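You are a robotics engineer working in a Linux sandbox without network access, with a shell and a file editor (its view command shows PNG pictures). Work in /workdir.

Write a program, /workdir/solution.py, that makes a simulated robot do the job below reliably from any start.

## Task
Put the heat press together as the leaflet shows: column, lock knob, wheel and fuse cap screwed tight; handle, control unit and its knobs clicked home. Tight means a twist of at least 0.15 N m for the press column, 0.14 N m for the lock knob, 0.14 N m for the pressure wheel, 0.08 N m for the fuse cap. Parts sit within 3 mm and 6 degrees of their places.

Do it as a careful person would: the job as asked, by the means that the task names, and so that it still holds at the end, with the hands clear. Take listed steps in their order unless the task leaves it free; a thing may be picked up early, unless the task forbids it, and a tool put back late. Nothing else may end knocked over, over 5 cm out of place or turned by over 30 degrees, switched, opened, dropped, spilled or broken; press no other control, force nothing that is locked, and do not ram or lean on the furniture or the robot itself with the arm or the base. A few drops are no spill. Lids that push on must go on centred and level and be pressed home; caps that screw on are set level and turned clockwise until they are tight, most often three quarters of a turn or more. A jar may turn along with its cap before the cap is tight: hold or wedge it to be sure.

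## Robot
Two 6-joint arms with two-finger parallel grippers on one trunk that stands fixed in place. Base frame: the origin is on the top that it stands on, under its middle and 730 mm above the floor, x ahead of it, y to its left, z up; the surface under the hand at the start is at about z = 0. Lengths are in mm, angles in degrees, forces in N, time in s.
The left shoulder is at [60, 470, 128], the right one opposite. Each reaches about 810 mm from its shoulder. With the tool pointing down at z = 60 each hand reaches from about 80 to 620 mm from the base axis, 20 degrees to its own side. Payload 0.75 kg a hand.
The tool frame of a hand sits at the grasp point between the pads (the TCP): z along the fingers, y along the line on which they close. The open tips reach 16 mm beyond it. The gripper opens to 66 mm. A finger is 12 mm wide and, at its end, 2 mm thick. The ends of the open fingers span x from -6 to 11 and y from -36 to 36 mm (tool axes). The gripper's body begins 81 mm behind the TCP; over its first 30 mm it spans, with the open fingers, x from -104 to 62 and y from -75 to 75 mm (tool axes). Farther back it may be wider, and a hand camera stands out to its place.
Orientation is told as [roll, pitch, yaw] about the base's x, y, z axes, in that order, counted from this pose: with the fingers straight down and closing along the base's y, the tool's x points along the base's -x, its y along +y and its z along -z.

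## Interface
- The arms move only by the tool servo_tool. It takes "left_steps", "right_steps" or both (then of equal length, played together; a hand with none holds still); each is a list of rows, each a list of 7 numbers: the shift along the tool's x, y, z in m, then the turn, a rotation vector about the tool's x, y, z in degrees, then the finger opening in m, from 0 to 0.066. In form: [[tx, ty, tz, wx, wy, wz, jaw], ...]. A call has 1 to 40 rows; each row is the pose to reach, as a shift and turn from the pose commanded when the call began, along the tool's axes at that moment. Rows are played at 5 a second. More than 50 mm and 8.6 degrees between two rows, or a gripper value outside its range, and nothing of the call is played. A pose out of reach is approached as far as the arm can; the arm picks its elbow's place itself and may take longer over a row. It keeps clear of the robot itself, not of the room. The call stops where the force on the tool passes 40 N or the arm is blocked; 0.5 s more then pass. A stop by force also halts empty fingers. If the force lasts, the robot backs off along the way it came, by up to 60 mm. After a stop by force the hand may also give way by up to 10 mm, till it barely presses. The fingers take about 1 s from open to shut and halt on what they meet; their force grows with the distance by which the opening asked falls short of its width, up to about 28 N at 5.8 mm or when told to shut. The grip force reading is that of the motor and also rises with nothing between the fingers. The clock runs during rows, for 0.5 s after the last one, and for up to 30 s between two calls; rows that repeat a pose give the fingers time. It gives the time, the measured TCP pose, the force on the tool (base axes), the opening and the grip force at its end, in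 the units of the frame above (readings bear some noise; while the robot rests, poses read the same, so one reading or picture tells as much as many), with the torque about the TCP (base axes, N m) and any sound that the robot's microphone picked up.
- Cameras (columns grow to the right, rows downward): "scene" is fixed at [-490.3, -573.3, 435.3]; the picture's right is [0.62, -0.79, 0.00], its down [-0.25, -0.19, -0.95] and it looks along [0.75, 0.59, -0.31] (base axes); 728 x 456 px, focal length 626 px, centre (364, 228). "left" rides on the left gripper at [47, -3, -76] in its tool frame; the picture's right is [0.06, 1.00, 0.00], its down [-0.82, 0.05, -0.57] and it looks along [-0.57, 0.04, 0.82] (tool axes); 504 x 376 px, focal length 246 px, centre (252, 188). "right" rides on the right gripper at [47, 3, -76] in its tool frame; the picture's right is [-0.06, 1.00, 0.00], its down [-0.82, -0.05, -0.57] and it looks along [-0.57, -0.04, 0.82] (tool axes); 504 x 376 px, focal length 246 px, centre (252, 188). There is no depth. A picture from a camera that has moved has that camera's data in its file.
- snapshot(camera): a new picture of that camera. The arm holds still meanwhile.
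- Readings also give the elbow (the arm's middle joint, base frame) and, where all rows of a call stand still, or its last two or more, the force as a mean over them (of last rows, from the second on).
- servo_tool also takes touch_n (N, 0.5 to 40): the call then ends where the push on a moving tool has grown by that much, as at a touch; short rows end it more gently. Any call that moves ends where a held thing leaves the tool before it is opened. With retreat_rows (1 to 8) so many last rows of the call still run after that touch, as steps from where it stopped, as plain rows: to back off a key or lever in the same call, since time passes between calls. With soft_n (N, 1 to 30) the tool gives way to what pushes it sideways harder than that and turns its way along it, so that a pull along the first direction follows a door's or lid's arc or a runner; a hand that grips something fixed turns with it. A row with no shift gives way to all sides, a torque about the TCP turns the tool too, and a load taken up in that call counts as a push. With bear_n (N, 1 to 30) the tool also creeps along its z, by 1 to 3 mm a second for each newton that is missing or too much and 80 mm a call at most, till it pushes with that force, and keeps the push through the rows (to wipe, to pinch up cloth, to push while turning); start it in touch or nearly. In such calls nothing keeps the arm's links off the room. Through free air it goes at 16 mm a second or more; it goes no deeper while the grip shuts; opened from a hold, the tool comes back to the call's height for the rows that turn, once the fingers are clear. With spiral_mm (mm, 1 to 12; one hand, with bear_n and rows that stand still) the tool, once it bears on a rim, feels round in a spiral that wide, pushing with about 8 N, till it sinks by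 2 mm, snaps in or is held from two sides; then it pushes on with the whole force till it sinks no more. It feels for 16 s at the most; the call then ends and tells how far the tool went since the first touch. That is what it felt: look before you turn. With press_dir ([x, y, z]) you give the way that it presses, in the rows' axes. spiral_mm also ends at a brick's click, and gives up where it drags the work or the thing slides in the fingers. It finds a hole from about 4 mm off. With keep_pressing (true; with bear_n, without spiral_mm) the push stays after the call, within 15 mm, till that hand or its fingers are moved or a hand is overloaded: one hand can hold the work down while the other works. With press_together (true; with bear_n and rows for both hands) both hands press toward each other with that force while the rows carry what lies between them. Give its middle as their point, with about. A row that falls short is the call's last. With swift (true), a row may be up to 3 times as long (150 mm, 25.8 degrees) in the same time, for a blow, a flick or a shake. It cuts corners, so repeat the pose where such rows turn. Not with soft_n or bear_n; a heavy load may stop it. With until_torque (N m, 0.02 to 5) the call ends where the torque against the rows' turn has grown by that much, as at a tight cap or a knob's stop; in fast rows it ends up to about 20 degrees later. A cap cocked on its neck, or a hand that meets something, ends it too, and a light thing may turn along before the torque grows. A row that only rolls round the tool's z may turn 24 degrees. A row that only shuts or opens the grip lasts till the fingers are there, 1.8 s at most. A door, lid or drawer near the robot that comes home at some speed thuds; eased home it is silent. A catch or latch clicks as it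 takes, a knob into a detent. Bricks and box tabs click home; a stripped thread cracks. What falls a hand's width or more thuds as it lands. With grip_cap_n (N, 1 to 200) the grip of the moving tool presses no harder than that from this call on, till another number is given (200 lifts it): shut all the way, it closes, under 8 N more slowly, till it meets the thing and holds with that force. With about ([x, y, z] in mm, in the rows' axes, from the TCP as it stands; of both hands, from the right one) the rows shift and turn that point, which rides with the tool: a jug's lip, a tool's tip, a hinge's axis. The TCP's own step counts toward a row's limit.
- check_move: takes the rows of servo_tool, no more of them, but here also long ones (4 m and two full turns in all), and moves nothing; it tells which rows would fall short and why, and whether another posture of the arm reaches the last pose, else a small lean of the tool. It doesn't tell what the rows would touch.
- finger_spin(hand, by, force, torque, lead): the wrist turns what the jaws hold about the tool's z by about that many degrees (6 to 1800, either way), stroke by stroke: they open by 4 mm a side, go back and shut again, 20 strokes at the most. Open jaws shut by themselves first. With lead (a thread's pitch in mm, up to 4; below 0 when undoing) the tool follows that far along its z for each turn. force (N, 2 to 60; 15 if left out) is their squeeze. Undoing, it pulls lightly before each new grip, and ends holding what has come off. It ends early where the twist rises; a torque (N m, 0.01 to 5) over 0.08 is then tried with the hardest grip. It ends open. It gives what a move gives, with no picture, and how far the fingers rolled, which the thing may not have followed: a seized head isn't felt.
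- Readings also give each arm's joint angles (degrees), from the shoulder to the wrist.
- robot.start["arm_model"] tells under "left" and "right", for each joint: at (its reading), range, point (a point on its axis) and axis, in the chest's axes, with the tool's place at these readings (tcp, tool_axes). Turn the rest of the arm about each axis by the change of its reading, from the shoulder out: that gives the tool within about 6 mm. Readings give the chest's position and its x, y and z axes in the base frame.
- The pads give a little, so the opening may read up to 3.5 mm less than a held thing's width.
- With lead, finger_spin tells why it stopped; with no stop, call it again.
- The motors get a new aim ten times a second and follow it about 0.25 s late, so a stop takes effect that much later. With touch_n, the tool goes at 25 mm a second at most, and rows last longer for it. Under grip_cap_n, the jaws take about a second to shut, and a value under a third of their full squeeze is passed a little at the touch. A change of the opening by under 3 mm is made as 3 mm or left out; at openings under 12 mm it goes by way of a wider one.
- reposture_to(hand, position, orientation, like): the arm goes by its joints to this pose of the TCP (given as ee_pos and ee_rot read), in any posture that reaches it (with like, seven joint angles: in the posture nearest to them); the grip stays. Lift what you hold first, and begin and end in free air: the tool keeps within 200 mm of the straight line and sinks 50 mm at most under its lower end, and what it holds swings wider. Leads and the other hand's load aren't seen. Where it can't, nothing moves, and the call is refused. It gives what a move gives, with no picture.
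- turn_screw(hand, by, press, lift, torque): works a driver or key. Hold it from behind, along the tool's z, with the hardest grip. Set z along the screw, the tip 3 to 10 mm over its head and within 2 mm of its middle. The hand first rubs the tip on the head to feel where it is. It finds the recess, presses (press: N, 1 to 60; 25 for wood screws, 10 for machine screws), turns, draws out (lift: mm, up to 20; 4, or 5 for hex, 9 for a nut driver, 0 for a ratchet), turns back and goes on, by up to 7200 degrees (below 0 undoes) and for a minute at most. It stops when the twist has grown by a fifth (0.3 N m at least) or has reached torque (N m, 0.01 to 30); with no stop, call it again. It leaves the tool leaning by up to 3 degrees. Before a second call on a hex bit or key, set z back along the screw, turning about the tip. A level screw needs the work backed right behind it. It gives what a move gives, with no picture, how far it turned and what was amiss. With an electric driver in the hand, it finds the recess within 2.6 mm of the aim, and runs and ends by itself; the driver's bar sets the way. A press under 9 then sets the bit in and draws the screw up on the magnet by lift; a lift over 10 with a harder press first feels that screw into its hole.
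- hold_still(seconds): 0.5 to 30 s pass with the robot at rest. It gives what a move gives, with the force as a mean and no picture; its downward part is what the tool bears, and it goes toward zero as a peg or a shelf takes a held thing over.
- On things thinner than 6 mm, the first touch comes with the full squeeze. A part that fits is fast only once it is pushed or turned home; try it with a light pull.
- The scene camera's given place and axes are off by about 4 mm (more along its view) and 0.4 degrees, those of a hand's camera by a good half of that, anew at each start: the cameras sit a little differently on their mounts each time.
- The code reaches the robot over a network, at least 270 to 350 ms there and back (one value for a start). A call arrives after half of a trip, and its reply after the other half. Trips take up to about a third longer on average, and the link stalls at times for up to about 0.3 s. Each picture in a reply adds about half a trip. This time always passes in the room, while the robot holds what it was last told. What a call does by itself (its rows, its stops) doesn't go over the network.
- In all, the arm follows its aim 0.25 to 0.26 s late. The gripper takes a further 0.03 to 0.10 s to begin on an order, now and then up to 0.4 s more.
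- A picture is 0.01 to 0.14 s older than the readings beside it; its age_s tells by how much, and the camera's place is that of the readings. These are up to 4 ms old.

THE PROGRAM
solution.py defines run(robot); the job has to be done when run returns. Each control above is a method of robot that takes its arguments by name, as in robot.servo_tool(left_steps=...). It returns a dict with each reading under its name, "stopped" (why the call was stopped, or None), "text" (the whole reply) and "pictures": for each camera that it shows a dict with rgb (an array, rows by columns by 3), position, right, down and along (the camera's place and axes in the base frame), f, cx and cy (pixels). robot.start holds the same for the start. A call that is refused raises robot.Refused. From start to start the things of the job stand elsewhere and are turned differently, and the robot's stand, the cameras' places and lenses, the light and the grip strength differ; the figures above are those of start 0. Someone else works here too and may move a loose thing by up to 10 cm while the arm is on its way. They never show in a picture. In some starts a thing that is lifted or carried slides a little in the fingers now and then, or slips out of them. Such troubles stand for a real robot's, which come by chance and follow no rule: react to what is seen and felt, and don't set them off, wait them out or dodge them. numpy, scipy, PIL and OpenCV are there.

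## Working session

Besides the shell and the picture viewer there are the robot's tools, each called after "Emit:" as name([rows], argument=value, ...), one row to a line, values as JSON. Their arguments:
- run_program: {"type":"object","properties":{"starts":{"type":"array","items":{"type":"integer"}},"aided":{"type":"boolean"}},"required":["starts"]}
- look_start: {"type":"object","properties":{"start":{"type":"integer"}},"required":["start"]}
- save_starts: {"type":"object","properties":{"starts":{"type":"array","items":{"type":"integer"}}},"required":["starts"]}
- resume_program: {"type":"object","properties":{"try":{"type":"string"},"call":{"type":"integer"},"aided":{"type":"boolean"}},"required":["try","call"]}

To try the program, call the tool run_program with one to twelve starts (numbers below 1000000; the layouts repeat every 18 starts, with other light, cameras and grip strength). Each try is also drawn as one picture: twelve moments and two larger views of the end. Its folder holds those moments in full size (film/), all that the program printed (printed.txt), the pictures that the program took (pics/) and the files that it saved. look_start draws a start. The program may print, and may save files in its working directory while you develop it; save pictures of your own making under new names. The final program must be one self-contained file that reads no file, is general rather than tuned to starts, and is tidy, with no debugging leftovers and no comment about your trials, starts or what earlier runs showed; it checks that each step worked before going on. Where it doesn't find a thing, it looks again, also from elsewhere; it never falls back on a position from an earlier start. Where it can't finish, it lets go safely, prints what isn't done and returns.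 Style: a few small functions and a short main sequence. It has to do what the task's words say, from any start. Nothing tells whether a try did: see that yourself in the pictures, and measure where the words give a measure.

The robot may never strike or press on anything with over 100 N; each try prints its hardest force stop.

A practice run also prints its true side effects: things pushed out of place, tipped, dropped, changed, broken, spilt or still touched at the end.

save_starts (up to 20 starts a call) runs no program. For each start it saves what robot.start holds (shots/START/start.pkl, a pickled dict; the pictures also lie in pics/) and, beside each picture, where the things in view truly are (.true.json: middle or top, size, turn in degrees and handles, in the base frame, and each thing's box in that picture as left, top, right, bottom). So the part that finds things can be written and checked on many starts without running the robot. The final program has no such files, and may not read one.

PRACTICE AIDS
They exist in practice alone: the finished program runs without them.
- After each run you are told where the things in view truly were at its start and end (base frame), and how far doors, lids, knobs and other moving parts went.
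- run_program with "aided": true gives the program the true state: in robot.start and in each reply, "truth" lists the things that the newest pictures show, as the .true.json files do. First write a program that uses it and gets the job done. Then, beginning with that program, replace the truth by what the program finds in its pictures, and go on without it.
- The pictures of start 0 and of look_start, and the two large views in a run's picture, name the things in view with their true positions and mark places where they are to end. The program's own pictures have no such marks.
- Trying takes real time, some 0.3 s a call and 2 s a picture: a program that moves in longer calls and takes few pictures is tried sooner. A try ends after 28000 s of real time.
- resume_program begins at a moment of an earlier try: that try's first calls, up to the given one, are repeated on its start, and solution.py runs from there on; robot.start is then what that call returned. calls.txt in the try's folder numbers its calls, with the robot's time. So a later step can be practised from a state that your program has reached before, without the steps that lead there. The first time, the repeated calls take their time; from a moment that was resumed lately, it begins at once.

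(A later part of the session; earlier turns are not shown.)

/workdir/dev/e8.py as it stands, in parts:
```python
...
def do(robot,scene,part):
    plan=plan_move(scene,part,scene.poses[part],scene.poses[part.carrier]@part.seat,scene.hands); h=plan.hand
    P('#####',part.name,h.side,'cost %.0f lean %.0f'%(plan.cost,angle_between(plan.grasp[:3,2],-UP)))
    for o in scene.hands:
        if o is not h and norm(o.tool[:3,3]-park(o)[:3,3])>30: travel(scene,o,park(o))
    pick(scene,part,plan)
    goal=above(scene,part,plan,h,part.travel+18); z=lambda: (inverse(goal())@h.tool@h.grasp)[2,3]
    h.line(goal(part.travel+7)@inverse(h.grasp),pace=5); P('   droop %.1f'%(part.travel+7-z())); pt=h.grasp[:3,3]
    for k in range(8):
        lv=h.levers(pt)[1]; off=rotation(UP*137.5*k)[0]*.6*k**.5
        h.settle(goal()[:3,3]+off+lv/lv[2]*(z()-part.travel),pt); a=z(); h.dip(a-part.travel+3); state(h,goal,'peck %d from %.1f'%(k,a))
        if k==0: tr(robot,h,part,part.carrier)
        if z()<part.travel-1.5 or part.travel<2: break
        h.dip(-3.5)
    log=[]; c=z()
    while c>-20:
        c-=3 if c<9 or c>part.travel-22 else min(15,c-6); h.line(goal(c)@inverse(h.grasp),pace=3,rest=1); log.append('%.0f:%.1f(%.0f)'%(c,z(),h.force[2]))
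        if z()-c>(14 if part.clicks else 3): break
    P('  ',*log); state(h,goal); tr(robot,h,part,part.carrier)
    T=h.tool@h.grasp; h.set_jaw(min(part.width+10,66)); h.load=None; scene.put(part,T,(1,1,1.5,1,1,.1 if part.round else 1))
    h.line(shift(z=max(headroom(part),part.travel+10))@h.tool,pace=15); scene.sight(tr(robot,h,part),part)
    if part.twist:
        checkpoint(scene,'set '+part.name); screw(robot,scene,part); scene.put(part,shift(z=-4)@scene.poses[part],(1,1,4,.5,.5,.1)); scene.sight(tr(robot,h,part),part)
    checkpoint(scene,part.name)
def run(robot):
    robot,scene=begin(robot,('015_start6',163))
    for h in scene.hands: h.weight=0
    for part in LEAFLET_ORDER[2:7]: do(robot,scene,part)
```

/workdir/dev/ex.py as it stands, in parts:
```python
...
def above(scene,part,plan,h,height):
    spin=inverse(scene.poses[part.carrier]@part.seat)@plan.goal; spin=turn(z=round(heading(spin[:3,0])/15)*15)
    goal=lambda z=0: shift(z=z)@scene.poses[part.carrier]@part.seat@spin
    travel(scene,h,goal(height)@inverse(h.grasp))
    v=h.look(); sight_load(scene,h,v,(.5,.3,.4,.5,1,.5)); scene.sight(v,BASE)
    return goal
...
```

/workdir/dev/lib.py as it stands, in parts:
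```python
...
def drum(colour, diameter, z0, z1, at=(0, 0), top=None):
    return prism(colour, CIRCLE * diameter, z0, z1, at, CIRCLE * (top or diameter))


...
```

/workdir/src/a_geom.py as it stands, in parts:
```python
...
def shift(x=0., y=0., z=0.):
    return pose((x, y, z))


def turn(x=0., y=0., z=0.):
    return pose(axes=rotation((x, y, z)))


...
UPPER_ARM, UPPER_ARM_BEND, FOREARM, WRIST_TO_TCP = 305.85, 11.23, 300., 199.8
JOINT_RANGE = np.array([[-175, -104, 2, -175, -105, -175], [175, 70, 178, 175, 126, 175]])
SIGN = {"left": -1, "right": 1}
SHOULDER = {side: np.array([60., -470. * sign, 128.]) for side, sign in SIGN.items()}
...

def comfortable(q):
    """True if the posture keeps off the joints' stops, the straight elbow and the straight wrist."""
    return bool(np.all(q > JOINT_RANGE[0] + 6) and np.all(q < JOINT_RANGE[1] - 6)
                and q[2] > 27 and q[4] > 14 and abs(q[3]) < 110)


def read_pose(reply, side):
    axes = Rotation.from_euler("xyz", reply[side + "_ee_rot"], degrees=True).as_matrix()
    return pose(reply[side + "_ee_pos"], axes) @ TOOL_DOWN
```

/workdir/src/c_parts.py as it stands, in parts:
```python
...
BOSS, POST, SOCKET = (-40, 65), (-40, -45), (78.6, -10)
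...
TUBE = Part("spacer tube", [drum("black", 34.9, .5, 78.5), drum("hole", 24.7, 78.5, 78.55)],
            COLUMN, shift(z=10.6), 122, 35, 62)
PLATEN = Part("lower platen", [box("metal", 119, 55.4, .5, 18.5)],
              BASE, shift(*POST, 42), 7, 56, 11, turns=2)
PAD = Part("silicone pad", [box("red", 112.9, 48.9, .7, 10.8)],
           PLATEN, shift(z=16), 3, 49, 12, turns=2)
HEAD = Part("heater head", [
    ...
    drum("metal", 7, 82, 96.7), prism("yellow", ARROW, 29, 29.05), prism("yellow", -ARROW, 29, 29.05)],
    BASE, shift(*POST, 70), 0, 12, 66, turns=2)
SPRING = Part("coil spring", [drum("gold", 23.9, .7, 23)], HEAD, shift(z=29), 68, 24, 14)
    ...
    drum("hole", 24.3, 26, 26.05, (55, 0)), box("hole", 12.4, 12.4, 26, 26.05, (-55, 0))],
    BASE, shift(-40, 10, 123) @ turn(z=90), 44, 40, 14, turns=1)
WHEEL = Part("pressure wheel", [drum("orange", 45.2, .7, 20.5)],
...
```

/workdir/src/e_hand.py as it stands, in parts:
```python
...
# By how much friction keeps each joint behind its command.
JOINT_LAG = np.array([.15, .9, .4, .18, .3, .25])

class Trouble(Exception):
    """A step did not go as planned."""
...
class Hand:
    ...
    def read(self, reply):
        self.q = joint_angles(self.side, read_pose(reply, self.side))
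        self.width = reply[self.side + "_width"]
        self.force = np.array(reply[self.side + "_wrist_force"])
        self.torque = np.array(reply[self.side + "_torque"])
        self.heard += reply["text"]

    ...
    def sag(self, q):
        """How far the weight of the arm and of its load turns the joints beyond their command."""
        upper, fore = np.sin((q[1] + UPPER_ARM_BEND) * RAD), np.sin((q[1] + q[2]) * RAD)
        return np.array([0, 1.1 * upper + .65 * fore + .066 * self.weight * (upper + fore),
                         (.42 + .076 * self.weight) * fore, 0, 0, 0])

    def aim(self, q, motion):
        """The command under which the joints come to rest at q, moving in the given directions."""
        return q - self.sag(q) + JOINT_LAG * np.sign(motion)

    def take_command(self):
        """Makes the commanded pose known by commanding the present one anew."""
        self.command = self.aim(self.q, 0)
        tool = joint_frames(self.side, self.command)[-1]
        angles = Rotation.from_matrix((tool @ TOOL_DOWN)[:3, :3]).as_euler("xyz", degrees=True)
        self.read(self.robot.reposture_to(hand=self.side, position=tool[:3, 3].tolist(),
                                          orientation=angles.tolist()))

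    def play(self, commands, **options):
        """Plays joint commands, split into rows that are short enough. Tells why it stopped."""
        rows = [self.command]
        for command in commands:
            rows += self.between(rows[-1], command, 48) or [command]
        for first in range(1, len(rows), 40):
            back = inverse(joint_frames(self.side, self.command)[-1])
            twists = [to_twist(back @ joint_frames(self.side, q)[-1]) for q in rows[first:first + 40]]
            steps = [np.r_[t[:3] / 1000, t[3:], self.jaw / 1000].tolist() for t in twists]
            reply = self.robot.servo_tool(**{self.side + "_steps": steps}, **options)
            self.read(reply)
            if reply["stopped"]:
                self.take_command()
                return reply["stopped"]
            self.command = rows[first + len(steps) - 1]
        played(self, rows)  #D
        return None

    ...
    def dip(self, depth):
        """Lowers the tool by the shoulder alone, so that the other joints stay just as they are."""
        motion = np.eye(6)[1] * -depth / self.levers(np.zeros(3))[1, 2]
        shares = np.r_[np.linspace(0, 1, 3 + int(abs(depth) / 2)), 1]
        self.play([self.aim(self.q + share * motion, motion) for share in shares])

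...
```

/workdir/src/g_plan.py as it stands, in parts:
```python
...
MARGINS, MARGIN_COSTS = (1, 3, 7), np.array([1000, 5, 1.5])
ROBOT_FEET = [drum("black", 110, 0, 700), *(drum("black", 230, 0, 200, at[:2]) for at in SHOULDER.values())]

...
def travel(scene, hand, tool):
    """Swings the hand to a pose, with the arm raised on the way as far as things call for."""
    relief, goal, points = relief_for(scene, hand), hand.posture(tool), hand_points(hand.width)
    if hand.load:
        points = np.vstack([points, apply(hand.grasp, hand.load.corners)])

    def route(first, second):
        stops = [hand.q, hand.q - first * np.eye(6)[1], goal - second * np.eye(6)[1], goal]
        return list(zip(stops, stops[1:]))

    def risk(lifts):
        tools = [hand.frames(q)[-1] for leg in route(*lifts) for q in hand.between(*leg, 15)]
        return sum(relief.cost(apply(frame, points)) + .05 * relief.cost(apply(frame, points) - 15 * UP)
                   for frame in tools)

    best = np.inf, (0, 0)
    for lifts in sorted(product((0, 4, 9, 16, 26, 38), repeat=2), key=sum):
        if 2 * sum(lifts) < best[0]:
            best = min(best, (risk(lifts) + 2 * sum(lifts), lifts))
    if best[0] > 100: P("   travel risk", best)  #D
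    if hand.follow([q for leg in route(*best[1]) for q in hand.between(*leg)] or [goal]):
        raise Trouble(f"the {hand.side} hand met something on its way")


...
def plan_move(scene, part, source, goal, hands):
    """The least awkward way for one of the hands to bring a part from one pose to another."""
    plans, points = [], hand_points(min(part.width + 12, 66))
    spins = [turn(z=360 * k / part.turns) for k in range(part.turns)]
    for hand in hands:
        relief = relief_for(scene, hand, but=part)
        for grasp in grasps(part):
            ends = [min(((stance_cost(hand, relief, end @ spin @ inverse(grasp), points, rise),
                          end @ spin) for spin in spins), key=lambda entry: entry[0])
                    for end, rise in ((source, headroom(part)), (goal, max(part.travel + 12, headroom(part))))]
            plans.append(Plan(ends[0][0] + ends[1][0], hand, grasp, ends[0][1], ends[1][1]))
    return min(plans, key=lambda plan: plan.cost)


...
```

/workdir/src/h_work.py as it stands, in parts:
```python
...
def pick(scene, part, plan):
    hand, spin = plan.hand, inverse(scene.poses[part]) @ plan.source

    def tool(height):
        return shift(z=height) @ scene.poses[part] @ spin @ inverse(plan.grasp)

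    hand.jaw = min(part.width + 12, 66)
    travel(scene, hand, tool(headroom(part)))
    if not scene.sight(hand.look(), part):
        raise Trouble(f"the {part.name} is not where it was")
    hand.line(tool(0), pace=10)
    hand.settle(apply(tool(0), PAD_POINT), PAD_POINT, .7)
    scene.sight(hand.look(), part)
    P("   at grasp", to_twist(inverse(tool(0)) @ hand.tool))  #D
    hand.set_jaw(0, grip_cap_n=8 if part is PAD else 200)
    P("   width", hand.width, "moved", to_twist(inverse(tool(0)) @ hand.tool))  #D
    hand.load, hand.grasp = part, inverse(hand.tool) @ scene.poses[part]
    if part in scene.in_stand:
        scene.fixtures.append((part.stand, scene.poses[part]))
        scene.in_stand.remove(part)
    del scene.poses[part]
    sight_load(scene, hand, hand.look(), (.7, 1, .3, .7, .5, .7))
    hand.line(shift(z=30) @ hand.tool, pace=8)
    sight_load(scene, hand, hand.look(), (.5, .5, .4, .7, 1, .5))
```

```bash
cd /workdir && d=$(ls -d runs/* | tail -1); cat $d/out.txt | grep -v 'at grasp\|see base' | cut -c1-300; head -3 runs/015_start6/calls.txt
```

```text
##### lower platen left cost 2 lean 0
 165 see lower platen q0.93 n167 d[-1.8 -0.5 -0.4 -0.  -0.1 -0.3] err [-1.3 -0.8 -0.8] tilt 0/0.0
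   settle 1.3 0.6
 168 see lower platen q0.86 n181 d[-0.4 -0.1  0.3  0.  -0.3 -0.1] err [-1.7 -1.  -0.8] tilt 0/0.2
   width 55.6 moved [-0.07 -0.48  1.05  0.02  0.06  0.11]
 170 load lower platen q0.96 n166 d[-1.3 -0.2 -0.   0.   0.2 -0.1] err [-2.8 -1.2 -0.9] tilt 0/0.0
 172 load lower platen q0.91 n168 d[ 1.1  0.   0.5 -0.  -1.1 -0.1] err [-1.2 -1.2  0.3] tilt 0/0.7
 174 load lower platen q0.92 n168 d[ 0.2 -0.1  0.3  0.2  0.4 -0.1] err [0.6 0.9 0.6] tilt 2/0.6
   droop 2.6
   settle 2.7 0.4 1.4 0.7 0.3
   peck 0 from 11.7 part-goal [ 0.35  0.27  6.26  0.02  1.   -0.32] F [-1.4  3.8  3.9] w 55.6
   TRUE lower platen [289.0, 155.0, 56.0] yaw -96.0 tilt 2 z [44.0, 68.0]
   TRUE heat press base [330.0, 113.0, 25.0] yaw -96.0 tilt 0 z [0.0, 49.0]
   settle 0.9 0.8 0.9 0.9 0.9 0.9 0.9
   peck 1 from 6.9 part-goal [-1.51  0.46  3.03 -0.1   1.99 -0.21] F [-4.4  6.8 -2. ] w 55.6
   0:0.4(0) -3:-0.7(18) -6:-0.8(19)
    part-goal [-1.13  0.42 -0.78  0.13  0.1  -0.02] F [-0.6  2.8 19.2] w 55.6
   TRUE lower platen [290.0, 157.0, 50.0] yaw -96.0 tilt 0 z [40.0, 59.0]
   TRUE heat press base [330.0, 112.0, 25.0] yaw -96.0 tilt 0 z [0.0, 49.0]
   TRUE lower platen [290.0, 157.0, 50.0] yaw -96.0 tilt 0 z [40.0, 59.0]
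 197 see lower platen q0.85 n176 d[-0.   0.3  0.6  0.1 -1.1  0.1] err [-0.4  1.1  0.6] tilt 0/0.9
== CHECKPOINT lower platen call 197
##### silicone pad left cost 3 lean 0
 199 see silicone pad q0.99 n160 d[-0.2 -0.6  0.1  0.   0.   0.2] err [-0.2 -0.6 -0.6] tilt 0/0.0
   settle 1.5 1.2 0.3
 203 see silicone pad q0.99 n183 d[-0.  -0.1  0.2  0.   0.1 -0. ] err [-0.2 -0.6 -0.5] tilt 0/0.0
   width 47.9 moved [-0.27 -0.41  0.78 -0.86 -0.3   0.62]
 205 load silicone pad q0.99 n154 d[ 0.6  0.1 -0.6 -0.1 -0.1 -0.1] err [ 0.7 -0.3 -1.2] tilt 0/0.2
 207 load silicone pad q0.99 n154 d[ 0.5 -0.  -0.3  0.   0.1 -0. ] err [ 1.7 -0.7 -1.3] tilt 0/0.1
 209 load silicone pad q0.99 n153 d[ 0.4 -0.  -0.1  0.1 -0.1 -0.1] err [-0.3 -2.5 -1.6] tilt 1/1.1
   droop 0.5
   settle 1.0 0.4 0.7 0.4 0.0
   peck 0 from 9.9 part-goal [-0.84 -0.59  0.88 -0.73  0.82 -0.33] F [-2.2  3.4  4.9] w 47.9
   TRUE silicone pad [288.0, 161.0, 65.0] yaw -97.0 tilt 1 z [58.0, 72.0]
   TRUE lower platen [290.0, 157.0, 50.0] yaw -96.0 tilt 0 z [40.0, 59.0]
   -2:-0.8(2) -5:-2.7(9) -8:-3.9(16)
    part-goal [-0.04  0.16 -3.93  0.38 -0.07  0.06] F [ 0.6 -0.4 16.4] w 47.9
   TRUE silicone pad [289.0, 161.0, 64.0] yaw -96.0 tilt 2 z [56.0, 71.0]
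   TRUE lower platen [289.0, 157.0, 50.0] yaw -96.0 tilt 0 z [40.0, 59.0]
   TRUE silicone pad [289.0, 161.0, 64.0] yaw -96.0 tilt 2 z [56.0, 71.0]
 223 see silicone pad q0.98 n163 d[-2.7  0.1  4.7 -0.3  1.7 -0.1] err [ 0.1 -0.7 -1.4] tilt 2/0.6
== CHECKPOINT silicone pad call 223
##### heater head left cost 2 lean 0
 225 see heater head q0.90 n271 d[ 0.6 -0.5 -0.3  0.  -0.   0.1] err [-0.5 -0.6 -0.7] tilt 0/0.0
 227 see heater head q0.82 n277 d[ 0.1 -0.1 -0.5 -0.1 -0.2 -0. ] err [-0.6 -0.6 -0.7] tilt 0/0.0
   width 11.5 moved [-0.22 -0.23  1.18 -0.07  0.2   0.16]
 229 load heater head q0.83 n248 d[ 0.2  0.  -0.1 -0.1  0.1 -0.1] err [-0.5 -0.3 -0.9] tilt 0/0.1
 231 load heater head q0.85 n244 d[ 0.   0.2  0.   0.2 -0.  -0. ] err [-0.1 -1.1 -1.1] tilt 1/0.6
 233 load heater head q0.79 n242 d[-0.  -0.1  0.  -0.3 -0.  -0. ] err [-0.2 -1.5 -0.3] tilt 0/0.6
   droop 0.4
   settle 1.6 0.6 0.8 0.5 0.3
   peck 0 from 5.9 part-goal [ 0.72 -0.18  0.16 -0.13  0.75 -0.14] F [-3.5  3.5  4.6] w 11.5
   TRUE heater head [290.0, 157.0, 118.0] yaw -96.0 tilt 1 z [68.0, 168.0]
   TRUE heat press base [330.0, 112.0, 25.0] yaw -96.0 tilt 0 z [0.0, 49.0]
   -3:-0.0(6)
    part-goal [ 1.98  0.14 -0.05  0.18 -0.15 -0.14] F [ 5.9 -9.5  6. ] w 11.5
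   TRUE heater head [290.0, 157.0, 118.0] yaw -96.0 tilt 2 z [68.0, 168.0]
   TRUE heat press base [330.0, 112.0, 25.0] yaw -96.0 tilt 0 z [0.0, 49.0]
   TRUE heater head [290.0, 157.0, 118.0] yaw -96.0 tilt 2 z [68.0, 168.0]
 245 see heater head q0.91 n275 d[-2.1 -0.6  0.4 -0.3  1.6  0.1] err [-0.7 -1.5  0. ] tilt 2/1.4
== CHECKPOINT heater head call 245
##### coil spring left cost 42 lean 30
 247 see coil spring q0.68 n49 d[-0.7 -0.4 -2.  -0.  -0.   0.1] err [-0.2 -0.7 -1.5] tilt 0/0.0
   settle 1.3 1.2 1.5 1.1 0.7 1.4 0.9
 256 see coil spring q0.94 n69 d[-1.3 -0.1  2.1  0.  -0.1  0.3] err [-0.6 -1.2 -1.5] tilt 0/0.0
   width 22.8 moved [ 1.24 -1.97 -1.82 -2.01  0.93  1.76]
 258 load coil spring q0.44 n40 d[-1.2  0.6 -0.2 -0.  -0.1 -0. ] err [-0.5 -1.  -2.2] tilt 0/0.1
 260 load coil spring q0.54 n40 d[-0.9  0.1 -0.   0.1 -0.2 -0. ] err [ 0.6 -0.4 -2.3] tilt 1/0.2
   [261 servo_tool t=541.7] left hand out of reach, approached as far as the arm can: row 33 (row 33: joint 6 at its end (1 is at the shoulder); short by 10.0 mm and 6.0 degrees)
 262 load coil spring q0.46 n40 d[ 0.6  0.5  0.1 -0.2  0.2  0. ] err [-0.1 -2.2 -1.5] tilt 3/3.4
   droop -32.4
   settle 3.1 12.3 12.7 17.3 21.7 25.3 26.4
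   peck 0 from 339.2 part-goal [ 53.21  60.94  20.3    4.52  -6.5  -32.3 ] F [-5.   5.7  0. ] w 22.8
   TRUE coil spring [344.0, 99.0, 130.0] yaw -130.0 tilt 6 z [115.0, 145.0]
   TRUE heater head [290.0, 157.0, 118.0] yaw -96.0 tilt 2 z [68.0, 168.0]
   6:38.1(1)
    part-goal [-1.1  -4.25 38.11  4.67 -1.63 -4.89] F [ 6.1 -9.   1.3] w 22.8
   TRUE coil spring [284.0, 160.0, 149.0] yaw -102.0 tilt 4 z [135.0, 163.0]
   TRUE heater head [272.0, 172.0, 120.0] yaw -97.0 tilt 10 z [66.0, 174.0]
   TRUE coil spring [327.0, 140.0, 26.0] yaw -51.0 tilt 0 z [13.0, 39.0]
 280 see coil spring q0.20 n29 d[-0.1  0.1  0.3 -0.  -0.  -0. ] err [-43.2  18.1 121.4] tilt 0/4.3
== CHECKPOINT coil spring call 280
##### press arm left cost 5 lean 0
 282 see press arm q0.96 n198 d[-0.7  0.4 -0.3  0.   0.1  0.1] err [-0.4 -0.7 -0. ] tilt 0/0.0
   settle 32.5 26.3 26.8 22.8 23.9 22.6 21.1
 291 see press arm q0.96 n163 d[ 0.4 -0.3 -0.7  0.   0.   0. ] err [-0.2 -0.5 -0. ] tilt 0/0.0
   width 0.0 moved [  22.39  -26.52 -214.96    2.14   13.95   34.31]
 293 load press arm q0.97 n119 d[-0.8  0.1 -0.1  0.   0.2 -0. ] err [-0.  -0.  -0.2] tilt 0/0.2
 295 load press arm q0.10 n118 d[-0.6 -0.1 -0.1 -0.   0.2 -0. ] err [ 22.1 -19.2  70.8] tilt 0/5.7
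   [296 servo_tool t=632.0] left hand out of reach, approached as far as the arm can: row 5 (row 5: joint 5 at its end (1 is at the shoulder); short by 17.0 mm and 5.0 degrees)
 297 load press arm q0.02 n119 d[ 0. -0. -0. -0. -0.  0.] err [   2.1 -101.9  113.5] tilt 0/8.4
   droop 46.9
   [303 servo_tool t=656.0] left hand out of reach, approached as far as the arm can: row 4 (row 4: joint 6 at its end (1 is at the shoulder); short by 7.0 mm and 3.0 degrees)
   [304 servo_tool t=657.1] left hand out of reach, approached as far as the arm can: row 1 (row 1: joint 6 at its end (1 is at the shoulder); short by 22.0 mm and 7.0 degrees)
   settle 215.6 219.1 216.9 219.0 213.7 214.3 213.4
   peck 0 from -97.5 part-goal [ 155.22  326.51  245.56   93.59  -33.35 -104.65] F [5.4 0.6 6.9] w 0.0
   TRUE press arm [475.0, 417.0, 18.0] yaw 0.0 tilt 0 z [5.0, 31.0]
   TRUE heat press base [330.0, 112.0, 25.0] yaw -96.0 tilt 0 z [0.0, 49.0]
   [311 servo_tool t=683.7] left hand out of reach, approached as far as the arm can: row 4 (row 4: joint 1 at its end (1 is at the shoulder); short by 16.0 mm and 6.0 degrees)
   [312 servo_tool t=684.8] left hand out of reach, approached as far as the arm can: row 1 (row 1: the arm can't take that pose from this posture; short by 12.0 mm and 3.0 degrees)
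   [313 servo_tool t=687.5] left hand out of reach, approached as far as the arm can: row 5 (row 5: the arm would meet the robot's body; short by 19.0 mm and 4.0 degrees)
   [314 servo_tool t=689.6] left hand out of reach, approached as far as the arm can: row 6 (row 6: joint 6 at its end (1 is at the shoulder); short by 5.0 mm and 3.0 degrees)
   [315 servo_tool t=690.8] left hand out of reach, approached as far as the arm can: row 1 (row 1: joint 6 at its end (1 is at the shoulder); short by 9.0 mm and 5.0 degrees)
   [318 servo_tool t=703.9] left hand out of reach, approached as far as the arm can: row 4 (row 4: joint 4 at its end (1 is at the shoulder); short by 16.0 mm and 7.0 degrees)
   [320 servo_tool t=707.0] left hand out of reach, approached as far as the arm can: row 2 (row 2: joint 3 at its end (1 is at the shoulder); short by 28.0 mm and 4.0 degrees)
   [321 servo_tool t=711.5] left hand out of reach, approached as far as the arm can: row 16 (row 16: the arm is stretched; short by 13.0 mm and 8.0 degrees)
   [322 servo_tool t=713.6] left hand out of reach, approached as far as the arm can: row 6 (row 6: the arm is stretched; short by 7.0 mm and 1.0 degrees)
   settle 703.7 651.4 749.3 683.6 781.4 770.0 1021.3
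   REFUSED 323 servo_tool row 1 steps farther than a row can; nothing moved
1 0.9 s reposture_to
2 4.2 s servo_tool
3 5.4 s reposture_to
```

```bash
cd /workdir && python3 - <<'EOF'
s=open('src/e_hand.py').read()
s=s.replace('''            if reply["stopped"]:
                self.take_command()
                return reply["stopped"]
''','''            if reply["stopped"] or "out of reach" in reply["text"]:
                self.take_command()
                return reply["stopped"] or "out of reach"
''')
s=s.replace('''        return q - self.sag(q) + JOINT_LAG * np.sign(motion)
''','''        sag = self.sag(q)
        return q - sag + (JOINT_LAG + .5 * np.abs(sag)) * np.sign(motion)
''').replace("np.array([.15, .9, .4, .18, .3, .25])","np.array([.15, .4, .2, .18, .3, .25])")
open('src/e_hand.py','w').write(s)
s=open('src/g_plan.py').read()
s=s.replace('''ROBOT_FEET = [drum("black", 110, 0, 700), *(drum("black", 230, 0, 200, at[:2]) for at in SHOULDER.values())]''',
'''ROBOT_FEET = [drum("black", 110, 0, 700)] + [
    drum("black", diameter, 0, height, at[:2])
    for at in SHOULDER.values() for diameter, height in ((220, 25), (130, 150))]''')
s=s.replace('''    if hand.load:
        points''','''    if not within_range(goal):
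        raise Trouble(f"the {hand.side} hand cannot get there")
    if hand.load:
        points''').replace("part.travel + 12","part.travel + 18")
open('src/g_plan.py','w').write(s)
s=open('src/a_geom.py').read()
a=s.index('def comfortable'); b=s.index('def read_pose')
s=s[:a]+'''def within_range(q, margin=0):
    return bool(np.all(q > JOINT_RANGE[0] + margin) and np.all(q < JOINT_RANGE[1] - margin))


def comfortable(q):
    return within_range(q, 7)


'''+s[b:]
s=s.replace('''JOINT_RANGE = np.array([[-175, -104, 2, -175, -105, -175], [175, 70, 178, 175, 126, 175]])''','''# The joints are kept off their stops, the straight elbow and the straight wrist.
JOINT_RANGE = np.array([[-170, -100, 20, -120, 8, -173], [170, 68, 176, 120, 125, 173]])''')
open('src/a_geom.py','w').write(s)
s=open('src/h_work.py').read().replace("(.7, 1, .3, .7, .5, .7)","(.2, 1, .1, .7, .3, .7)").replace("(.5, .5, .4, .7, 1, .5)","(.1, .4, .1, .7, 1.5, .5)"); open('src/h_work.py','w').write(s)
s=open('dev/ex.py').read().replace("(.5,.3,.4,.5,1,.5)","(.1,.2,.1,.5,1.5,.5)"); open('dev/ex.py','w').write(s)
s=open('src/c_parts.py').read().replace("shift(*POST, 42), 7,","shift(*POST, 40.6), 8.5,").replace("shift(z=16), 3,","shift(z=15.5), 3.5,").replace("shift(*POST, 70)","shift(*POST, 68)").replace("shift(z=10.6), 122","shift(z=11.6), 121").replace("shift(-40, 10, 123) @ turn(z=90), 44","shift(-40, 10, 124) @ turn(z=90), 42"); open('src/c_parts.py','w').write(s)
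s=open('dev/e8.py').read().replace("('015_start6',163)","('016_start6',197)").replace("[2:7]","[3:9]").replace("h.dip(-3.5)","h.dip(-5)").replace("a-part.travel+3","a-part.travel+4"); open('dev/e8.py','w').write(s)
EOF
dev/mk.sh dev/aid.py dev/ex.py dev/e8.py
```

```text
(no output)
```

Emit:
resume_program(try="016_start6", call=197, aided=true)

```text
start 6: the program ran to its end; ended at 852 s after 235 calls; force stops 0; side effects: none; picture: runs/017_start6/film.png
truly, at the start (base frame, mm): heat press base middle [330.0, 112.0, 25.0], turned -96.0 degrees; lower platen middle [265.0, 425.0, 15.0], turned 15.0 degrees; silicone pad middle [320.0, 335.0, 11.0], turned -4.0 degrees; heater head middle [400.0, 442.0, 54.0], turned -90.0 degrees; coil spring middle [50.0, 328.0, 13.0], turned 47.0 degrees; spacer tube middle [109.0, 264.0, 40.0], turned 29.0 degrees; press arm middle [475.0, 417.0, 18.0], turned 0.0 degrees; press column middle [465.0, 298.0, 73.0], turned -90.0 degrees; lock knob middle [52.0, -92.0, 12.0], turned -155.0 degrees; pressure wheel middle [264.0, -93.0, 17.0], turned 34.0 degrees; handle rod middle [460.0, -285.0, 48.0], turned -90.0 degrees; handle grip middle [124.0, -290.0, 13.0], turned -98.0 degrees; control unit middle [425.0, -125.0, 34.0], turned -90.0 degrees; heat knob middle [331.0, -108.0, 13.0], turned 50.0 degrees; time knob middle [369.0, -180.0, 13.0], turned -19.0 degrees; fuse cap middle [488.0, -369.0, 7.0], turned -140.0 degrees
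truly, at the end (base frame, mm): heat press base middle [330.0, 112.0, 25.0], turned -96.0 degrees; lower platen middle [290.0, 157.0, 50.0], turned -96.0 degrees; heater head middle [290.0, 157.0, 118.0], turned -98.0 degrees; spacer tube middle [399.0, 145.0, 85.0], turned -37.0 degrees; press arm middle [344.0, 151.0, 138.0], turned -96.0 degrees; press column middle [399.0, 145.0, 99.0], turned -66.0 degrees; lock knob middle [52.0, -92.0, 12.0], turned -155.0 degrees; pressure wheel middle [290.0, 156.0, 167.0], turned -110.0 degrees; handle rod middle [460.0, -285.0, 48.0], turned -90.0 degrees; handle grip middle [124.0, -290.0, 13.0], turned -98.0 degrees; control unit middle [425.0, -125.0, 34.0], turned -90.0 degrees; heat knob middle [331.0, -108.0, 13.0], turned 50.0 degrees; time knob middle [369.0, -180.0, 13.0], turned -19.0 degrees; fuse cap middle [488.0, -369.0, 7.0], turned -140.0 degrees; heat press leaflet middle [615.0, 95.0, 133.0], turned -90.0 degrees; platen tray middle [350.0, 390.0, 10.0], turned -90.0 degrees
```

```bash
cd /workdir && d=$(ls -d runs/* | tail -1); cat $d/out.txt | grep -v 'at grasp\|see base\|TRUE heat press' | cut -c1-300
```

```text
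##### silicone pad left cost 3 lean 0
 199 see silicone pad q0.99 n158 d[-0.4 -0.6  0.2  0.   0.1  0.2] err [-0.4 -0.6 -0.6] tilt 0/0.0
   settle 1.3 0.9 0.5
 203 see silicone pad q0.99 n183 d[ 0.  -0.2  0.2 -0.   0.   0. ] err [-0.3 -0.7 -0.5] tilt 0/0.0
   width 47.9 moved [-0.3  -0.25  0.7  -0.48 -0.52  0.82]
 205 load silicone pad q0.92 n155 d[ 0.1  0.2 -0.1 -0.3 -0.2 -0. ] err [ 0.1 -1.1 -0.6] tilt 0/0.3
 207 load silicone pad q0.83 n154 d[ 0.   0.  -0.2 -0.2 -0.2  0. ] err [ 0.7 -0.2 -1.1] tilt 1/0.1
 209 load silicone pad q0.82 n156 d[ 0.1 -0.  -0.1 -0.  -0.4 -0.1] err [ 0.3 -0.9 -1.1] tilt 0/1.2
   droop 0.1
   settle 1.2 0.6 0.7 0.6 0.6 0.4 0.3
   peck 0 from 11.2 part-goal [-0.58  0.02  1.43 -0.21  1.42 -0.06] F [-0.5  2.8  3.6] w 47.9
   TRUE silicone pad [289.0, 159.0, 65.0] yaw -96.0 tilt 0 z [58.0, 71.0]
   TRUE lower platen [289.0, 157.0, 50.0] yaw -96.0 tilt 0 z [40.0, 59.0]
   -2:-0.0(3) -5:-1.1(8)
    part-goal [-0.06  0.03 -1.06  0.1  -0.18  0.14] F [-2.6  2.7  7.6] w 47.9
   TRUE silicone pad [289.0, 159.0, 64.0] yaw -96.0 tilt 2 z [56.0, 71.0]
   TRUE lower platen [289.0, 157.0, 50.0] yaw -96.0 tilt 0 z [40.0, 59.0]
   TRUE silicone pad [289.0, 159.0, 64.0] yaw -96.0 tilt 2 z [56.0, 71.0]
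 224 see silicone pad q0.93 n164 d[-1.7  0.3  2.5 -0.2  1.4 -0.2] err [ 0.   0.4 -1. ] tilt 2/0.4
== CHECKPOINT silicone pad call 224
##### heater head left cost 2 lean 0
 226 see heater head q0.91 n269 d[ 0.7 -0.6 -0.5 -0.  -0.1  0.1] err [-0.6 -0.7 -0.7] tilt 0/0.0
   settle 1.0 0.3
 229 see heater head q0.79 n272 d[-0.   0.3 -0.6 -0.1 -0.1 -0. ] err [-0.5 -0.6 -0.7] tilt 0/0.1
   width 11.5 moved [ 0.54 -0.07  0.16 -0.2  -0.22 -0.13]
 231 load heater head q0.81 n246 d[-0.1 -0.1 -0.  -0.1  0.1  0. ] err [-0.3 -0.4 -1. ] tilt 0/0.1
 233 load heater head q0.83 n241 d[ 0.   0.1 -0.   0.1 -0.  -0. ] err [-0.4 -1.2 -1. ] tilt 1/0.7
 235 load heater head q0.82 n237 d[-0. -0. -0. -0.  0.  0.] err [-0.  -1.4 -0. ] tilt 1/0.6
   droop 2.0
   settle 0.6 0.6 0.3
   peck 0 from 4.7 part-goal [ 0.99 -0.07  1.72 -0.11  0.52 -0.05] F [-3.   3.7  8.1] w 11.5
   TRUE heater head [290.0, 157.0, 118.0] yaw -96.0 tilt 2 z [68.0, 168.0]
   -1:1.8(6)
    part-goal [ 1.57  0.47  1.81  0.41 -0.07 -0.05] F [  6.4 -10.    6.3] w 11.5
   TRUE heater head [290.0, 157.0, 118.0] yaw -96.0 tilt 2 z [68.0, 168.0]
   TRUE heater head [290.0, 157.0, 118.0] yaw -96.0 tilt 2 z [68.0, 168.0]
 245 see heater head q0.88 n276 d[-2.  -0.9  0.3 -1.   1.6  0.2] err [-0.  -1.2  0.3] tilt 2/1.6
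== CHECKPOINT heater head call 245
##### coil spring left cost 8 lean 0
 247 see coil spring q0.87 n59 d[-2.  -0.6 -1.6 -0.   0.  -0.2] err [-0.9 -1.2 -1.5] tilt 0/0.0
   settle 1.7 1.4 1.1 0.8 1.1 0.8 0.4
 255 see coil spring q0.84 n78 d[-0.   0.   0.3  0.   0.   0.4] err [-0.9 -1.2 -1.5] tilt 0/0.0
   width 22.8 moved [ 0.36 -1.61 -1.92 -0.99  0.65  2.19]
 257 load coil spring q0.89 n44 d[-0.8  0.8 -0.   0.1  0.  -0. ] err [-0.1 -1.5 -1.9] tilt 1/0.3
 259 load coil spring q0.91 n44 d[ 0.1  0.   0.   0.2 -0.4  0. ] err [ 0.  -0.8 -1.9] tilt 1/1.1
 261 load coil spring q0.62 n44 d[ 0.3  0.3 -0.   0.9 -1.1  0. ] err [ 0.5 -0.7 -0.5] tilt 2/1.5
   droop -0.9
   settle 2.8 0.8 0.3
   peck 0 from 74.7 part-goal [-1.79  0.42 65.13 -0.03  1.51  0.06] F [-1.6  3.   1.9] w 22.8
   TRUE coil spring [289.0, 158.0, 176.0] yaw -68.0 tilt 4 z [162.0, 190.0]
   TRUE heater head [290.0, 157.0, 118.0] yaw -96.0 tilt 2 z [68.0, 168.0]
   62:60.4(3) 59:58.4(3) 56:55.2(3) 53:52.5(2) 50:50.8(5) 47:47.8(4) 44:44.3(4) 29:29.5(4) 14:14.7(5) 6:5.9(6) 3:4.1(4) 0:1.6(13) -3:0.5(16)
    part-goal [ 1.93  0.23  0.53  0.08 -0.47  0.04] F [ 2.8 -3.3 15.9] w 22.8
   TRUE coil spring [290.0, 156.0, 112.0] yaw -68.0 tilt 1 z [99.0, 125.0]
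   TRUE heater head [290.0, 157.0, 118.0] yaw -96.0 tilt 2 z [67.0, 168.0]
   TRUE coil spring [290.0, 156.0, 112.0] yaw -68.0 tilt 2 z [99.0, 126.0]
 283 see coil spring q0.87 n37 d[-0.2 -0.   1.5  0.2 -0.3  0. ] err [-0.4 -0.2 -0.4] tilt 2/1.1
== CHECKPOINT coil spring call 283
##### press arm left cost 5 lean 0
 286 see press arm q0.98 n226 d[-1.3  0.2 -0.3  0.   0.   0.1] err [-0.2 -1.3 -0. ] tilt 0/0.0
 288 see press arm q0.98 n267 d[-0.2  0.  -0.2 -0.   0.  -0. ] err [-0.2 -1.4 -0. ] tilt 0/0.0
   width 39.5 moved [-0.72 -0.21  0.32  0.31 -0.28  0.04]
 290 load press arm q0.90 n237 d[-0.5 -0.3 -0.1 -0.1  0.5  0.1] err [-0.5 -0.4  0.1] tilt 0/0.4
 292 load press arm q0.92 n237 d[-0.1  0.  -0.1 -0.  -0.  -0. ] err [ 0.5 -0.8 -0. ] tilt 1/0.9
 294 load press arm q0.90 n216 d[-0.   0.1 -0.1  0.  -0.1 -0. ] err [-0.1 -1.3  0.7] tilt 1/0.7
   droop -0.1
   settle 1.5 0.9 1.2 0.2
   peck 0 from 48.9 part-goal [ 0.32 -0.62 36.59  1.39  1.36 -0.13] F [-3.7  3.2 -1.7] w 39.5
   TRUE press arm [345.0, 151.0, 173.0] yaw -96.0 tilt 2 z [158.0, 188.0]
   33:25.6(-0) 30:24.2(-2) 27:23.3(-0) 24:21.3(-0) 21:19.5(1) 18:18.2(-1) 6:3.2(1) 3:2.1(3) 0:1.7(6) -3:1.4(20)
    part-goal [ 0.23 -0.71  1.38 -0.19 -0.26  0.08] F [ 2.2 -3.3 19.7] w 39.5
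   TRUE press arm [345.0, 151.0, 138.0] yaw -96.0 tilt 0 z [124.0, 152.0]
   TRUE press arm [345.0, 151.0, 138.0] yaw -96.0 tilt 1 z [124.0, 152.0]
 314 see press arm q0.97 n143 d[-0.3  0.1 -0.1  0.   0.6  0. ] err [-0.4 -1.1  0.1] tilt 1/0.5
== CHECKPOINT press arm call 314
##### pressure wheel left cost 11 lean 10
 316 see pressure wheel q0.70 n101 d[-0.8 -1.  -0.3  0.  -0.1  0. ] err [-0.1 -1.2 -2.8] tilt 2/0.0
 318 see pressure wheel q0.60 n125 d[ 0.1 -0.1  0.8 -0.  -0.1  0. ] err [-0.1 -1.2 -2.7] tilt 2/0.1
   width 43.8 moved [ 0.56  0.1   0.7   0.06  0.1  -0.06]
 320 load pressure wheel q0.57 n92 d[ 0.4 -0.3  0.1 -0.2 -0.2  0. ] err [-0.1 -1.5 -2.6] tilt 2/0.2
 322 load pressure wheel q0.51 n92 d[-0.  -0.1  0.  -0.3 -0.1  0. ] err [-0.2 -1.8 -2.7] tilt 3/0.3
 324 load pressure wheel q0.55 n92 d[ 0.   0.  -0.   0.1 -0.1 -0. ] err [-1.1 -1.1 -1.8] tilt 2/0.1
   droop 1.2
   settle 2.5 1.4 1.4 0.5 0.3
   peck 0 from 20.3 part-goal [ 0.43  0.15 13.56 -0.44  1.13 -0.44] F [-3.3  3.9  2.3] w 43.8
   TRUE pressure wheel [290.0, 157.0, 177.0] yaw -52.0 tilt 1 z [165.0, 190.0]
   TRUE press arm [345.0, 151.0, 138.0] yaw -96.0 tilt 1 z [124.0, 152.0]
   10:6.8(2) 7:4.7(4) 4:4.5(6) 1:4.1(9) -2:3.6(20)
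    part-goal [ 1.58  0.01  3.63  0.03 -0.71  0.35] F [ 5.4 -3.2 20.1] w 43.8
   TRUE pressure wheel [290.0, 156.0, 168.0] yaw -51.0 tilt 2 z [156.0, 180.0]
   TRUE press arm [345.0, 151.0, 138.0] yaw -96.0 tilt 1 z [124.0, 152.0]
   TRUE pressure wheel [290.0, 156.0, 168.0] yaw -51.0 tilt 2 z [156.0, 181.0]
 340 see pressure wheel q0.67 n105 d[ 0.2  0.6 -0.   0.2  0.1 -0. ] err [-0.2 -0.5 -2.6] tilt 2/0.3
== CHECKPOINT set pressure wheel call 340
strokes left 0.00011459665254114654 329
   settle 1.8 0.4
  84 tw 0.05 F [-6.3  8.8  0.3] w 44.4 -135.0 [156.0, 180.0] 1 base -96.0 [330.0, 112.0]
  168 tw 0.05 F [  9.3 -11.    1.3] w 44.4 140.0 [155.0, 180.0] 2 base -96.0 [330.0, 112.0]
  252 tw 0.08 F [ 3.8 -5.   0. ] w 44.1 56.0 [155.0, 180.0] 1 base -96.0 [330.0, 112.0]
  322 tw 0.09 F [ 4.7 -8.1  0.4] w 44.1 -15.0 [155.0, 179.0] 2 base -96.0 [330.0, 112.0]
   settle 1.4 0.5
  406 tw 0.08 F [-3.6  8.  -0.6] w 44.8 -99.0 [155.0, 180.0] 2 base -96.0 [330.0, 112.0]
   [360 servo_tool t=733.7] stopped in row 3 (left hand): the torque grew by the amount asked; the commanded pose is now the measured one
  490 tw 0.10 F [ 1.  -1.6 -0.7] w 44.8 -101.0 [155.0, 180.0] 1 base -96.0 [330.0, 112.0]
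   more tw 0.08 -104.0 -96.0
   more tw 0.04 -107.0 -96.0
   more tw 0.04 -110.0 -96.0
   TRUE pressure wheel [290.0, 156.0, 167.0] yaw -110.0 tilt 2 z [155.0, 179.0]
 371 see pressure wheel q0.75 n101 d[ 0.6  0.   3.6  0.3 -0.   0. ] err [ 0.1 -0.9 -2.2] tilt 2/0.2
== CHECKPOINT pressure wheel call 371
##### lock knob left cost 22 lean 10
 373 see lock knob q0.82 n67 d[ 1.3  0.4 -0.8  0.   0.1 -0.1] err [-1.1 -0.9 -1.5] tilt 0/0.0
   settle 1.6 2.7 2.3 2.8 1.4 0.4
 380 see lock knob q0.75 n76 d[-0.4  0.  -1.   0.   0.   0.1] err [-1.  -0.8 -1.6] tilt 0/0.0
   width 0.0 moved [  2.89  -0.78 -22.55  -0.75  -0.05   1.17]
 382 load lock knob q0.48 n43 d[-0.   0.2 -0.   0.1  0.   0. ] err [-1.  -0.6 -1.8] tilt 0/0.2
 384 load lock knob q0.17 n47 d[ 0.4  0.9 -0.1  0.9 -0.1  0.1] err [-1.5  1.5 20.3] tilt 0/0.3
 386 load lock knob q0.19 n42 d[-0.6  0.6 -0.   0.9  0.9 -0. ] err [346.5 236.7 186. ] tilt 0/1.3
   droop -0.2
   settle 1.2 0.6 1.0 0.6 0.7 0.5 0.6
   peck 0 from 23.5 part-goal [-0.61  0.52 13.54 -0.35  1.35 -0.23] F [-2.2  1.7  3.1] w 0.0
   TRUE lock knob [52.0, -92.0, 12.0] yaw -155.0 tilt 0 z [0.0, 23.0]
   TRUE press arm [345.0, 151.0, 138.0] yaw -96.0 tilt 1 z [124.0, 152.0]
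   11:8.8(4) 8:4.9(5) 5:3.1(3) 2:3.2(4) -1:-2.3(1) -4:-6.1(4) -7:-9.2(4) -10:-9.9(3) -13:-16.0(3) -16:-16.7(-4) -19:-17.0(6) -22:-17.0(14)
    part-goal [  1.42   0.28 -17.02   0.06  -0.75   0.17] F [ 1.1 -0.8 13.5] w 0.0
   TRUE lock knob [52.0, -92.0, 12.0] yaw -155.0 tilt 0 z [0.0, 23.0]
   TRUE press arm [345.0, 151.0, 138.0] yaw -96.0 tilt 1 z [124.0, 152.0]
   TRUE lock knob [52.0, -92.0, 12.0] yaw -155.0 tilt 0 z [0.0, 23.0]
 412 see lock knob q0.00 n48 d[-0.1  0.1  0.  -0.  -0.   0. ] err [348.1 236.6 132. ] tilt 0/0.6
== CHECKPOINT set lock knob call 412
strokes left 0.00011459665254114654 329
   settle 1.1 0.6 0.6 0.6
  84 tw 0.11 F [-7.6  6.8  3.1] w 7.0 -155.0 [0.0, 23.0] 0 base -96.0 [330.0, 112.0]
   [421 servo_tool t=838.8] stopped in row 14 (left hand): the torque grew by the amount asked; the commanded pose is now the measured one
  168 tw -0.01 F [-3.9  3.5  1.2] w 7.0 -155.0 [0.0, 23.0] 0 base -96.0 [330.0, 112.0]
   more tw 0.08 -155.0 -96.0
   more tw 0.10 -155.0 -96.0
   more tw 0.13 -155.0 -96.0
   TRUE lock knob [52.0, -92.0, 12.0] yaw -155.0 tilt 0 z [0.0, 23.0]
 432 see lock knob q0.00 n0 d[0. 0. 0. 0. 0. 0.] err [348.1 236.6 128. ] tilt 0/0.6
== CHECKPOINT lock knob call 432
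```

```bash
cd /workdir && d=runs/017_start6; ls $d/film | tr '\n' ' '; grep -A3 '380 see lock' $d/out.txt | head -2; grep -E '^(37[4-9]|380) ' $d/plays.txt | cut -d' ' -f1,10-21; python3 dev/mont.py $d/o/0373* $d/o/0380* $d/o/0318* $d/o/0324_load* $d/o/0294_load* $d/o/0261_load* -c 2
```

```text
00_366s.png 01_387s.png 02_432s.png 03_454s.png 04_507s.png 05_537s.png 06_599s.png 07_631s.png 08_700s.png 09_737s.png 10_820s.png 11_852s.png  380 see lock knob q0.75 n76 d[-0.4  0.  -1.   0.   0.   0.1] err [-1.  -0.8 -1.6] tilt 0/0.0
   at grasp [  3.46  -0.29 -21.65  -0.78   0.14   1.13]
374 87.217 53.496 42.228 9.308 87.61 66.948 87.031 54.449 41.077 9.489 88.528 67.141
375 87.068 52.799 40.862 9.489 88.707 67.141 87.113 54.461 40.021 9.24 89.369 67.199
376 87.159 52.811 39.959 9.24 89.69 67.199 87.15 54.486 38.836 9.244 90.763 67.225
377 87.15 52.834 38.72 9.244 91.044 67.225 87.095 54.494 37.635 9.269 91.889 67.166
378 87.143 52.842 37.591 9.269 92.248 67.166 87.138 54.536 37.107 9.189 92.817 66.987
379 87.138 52.884 36.687 9.266 93.184 66.987 87.131 54.476 36.913 9.166 93.384 67.019
```

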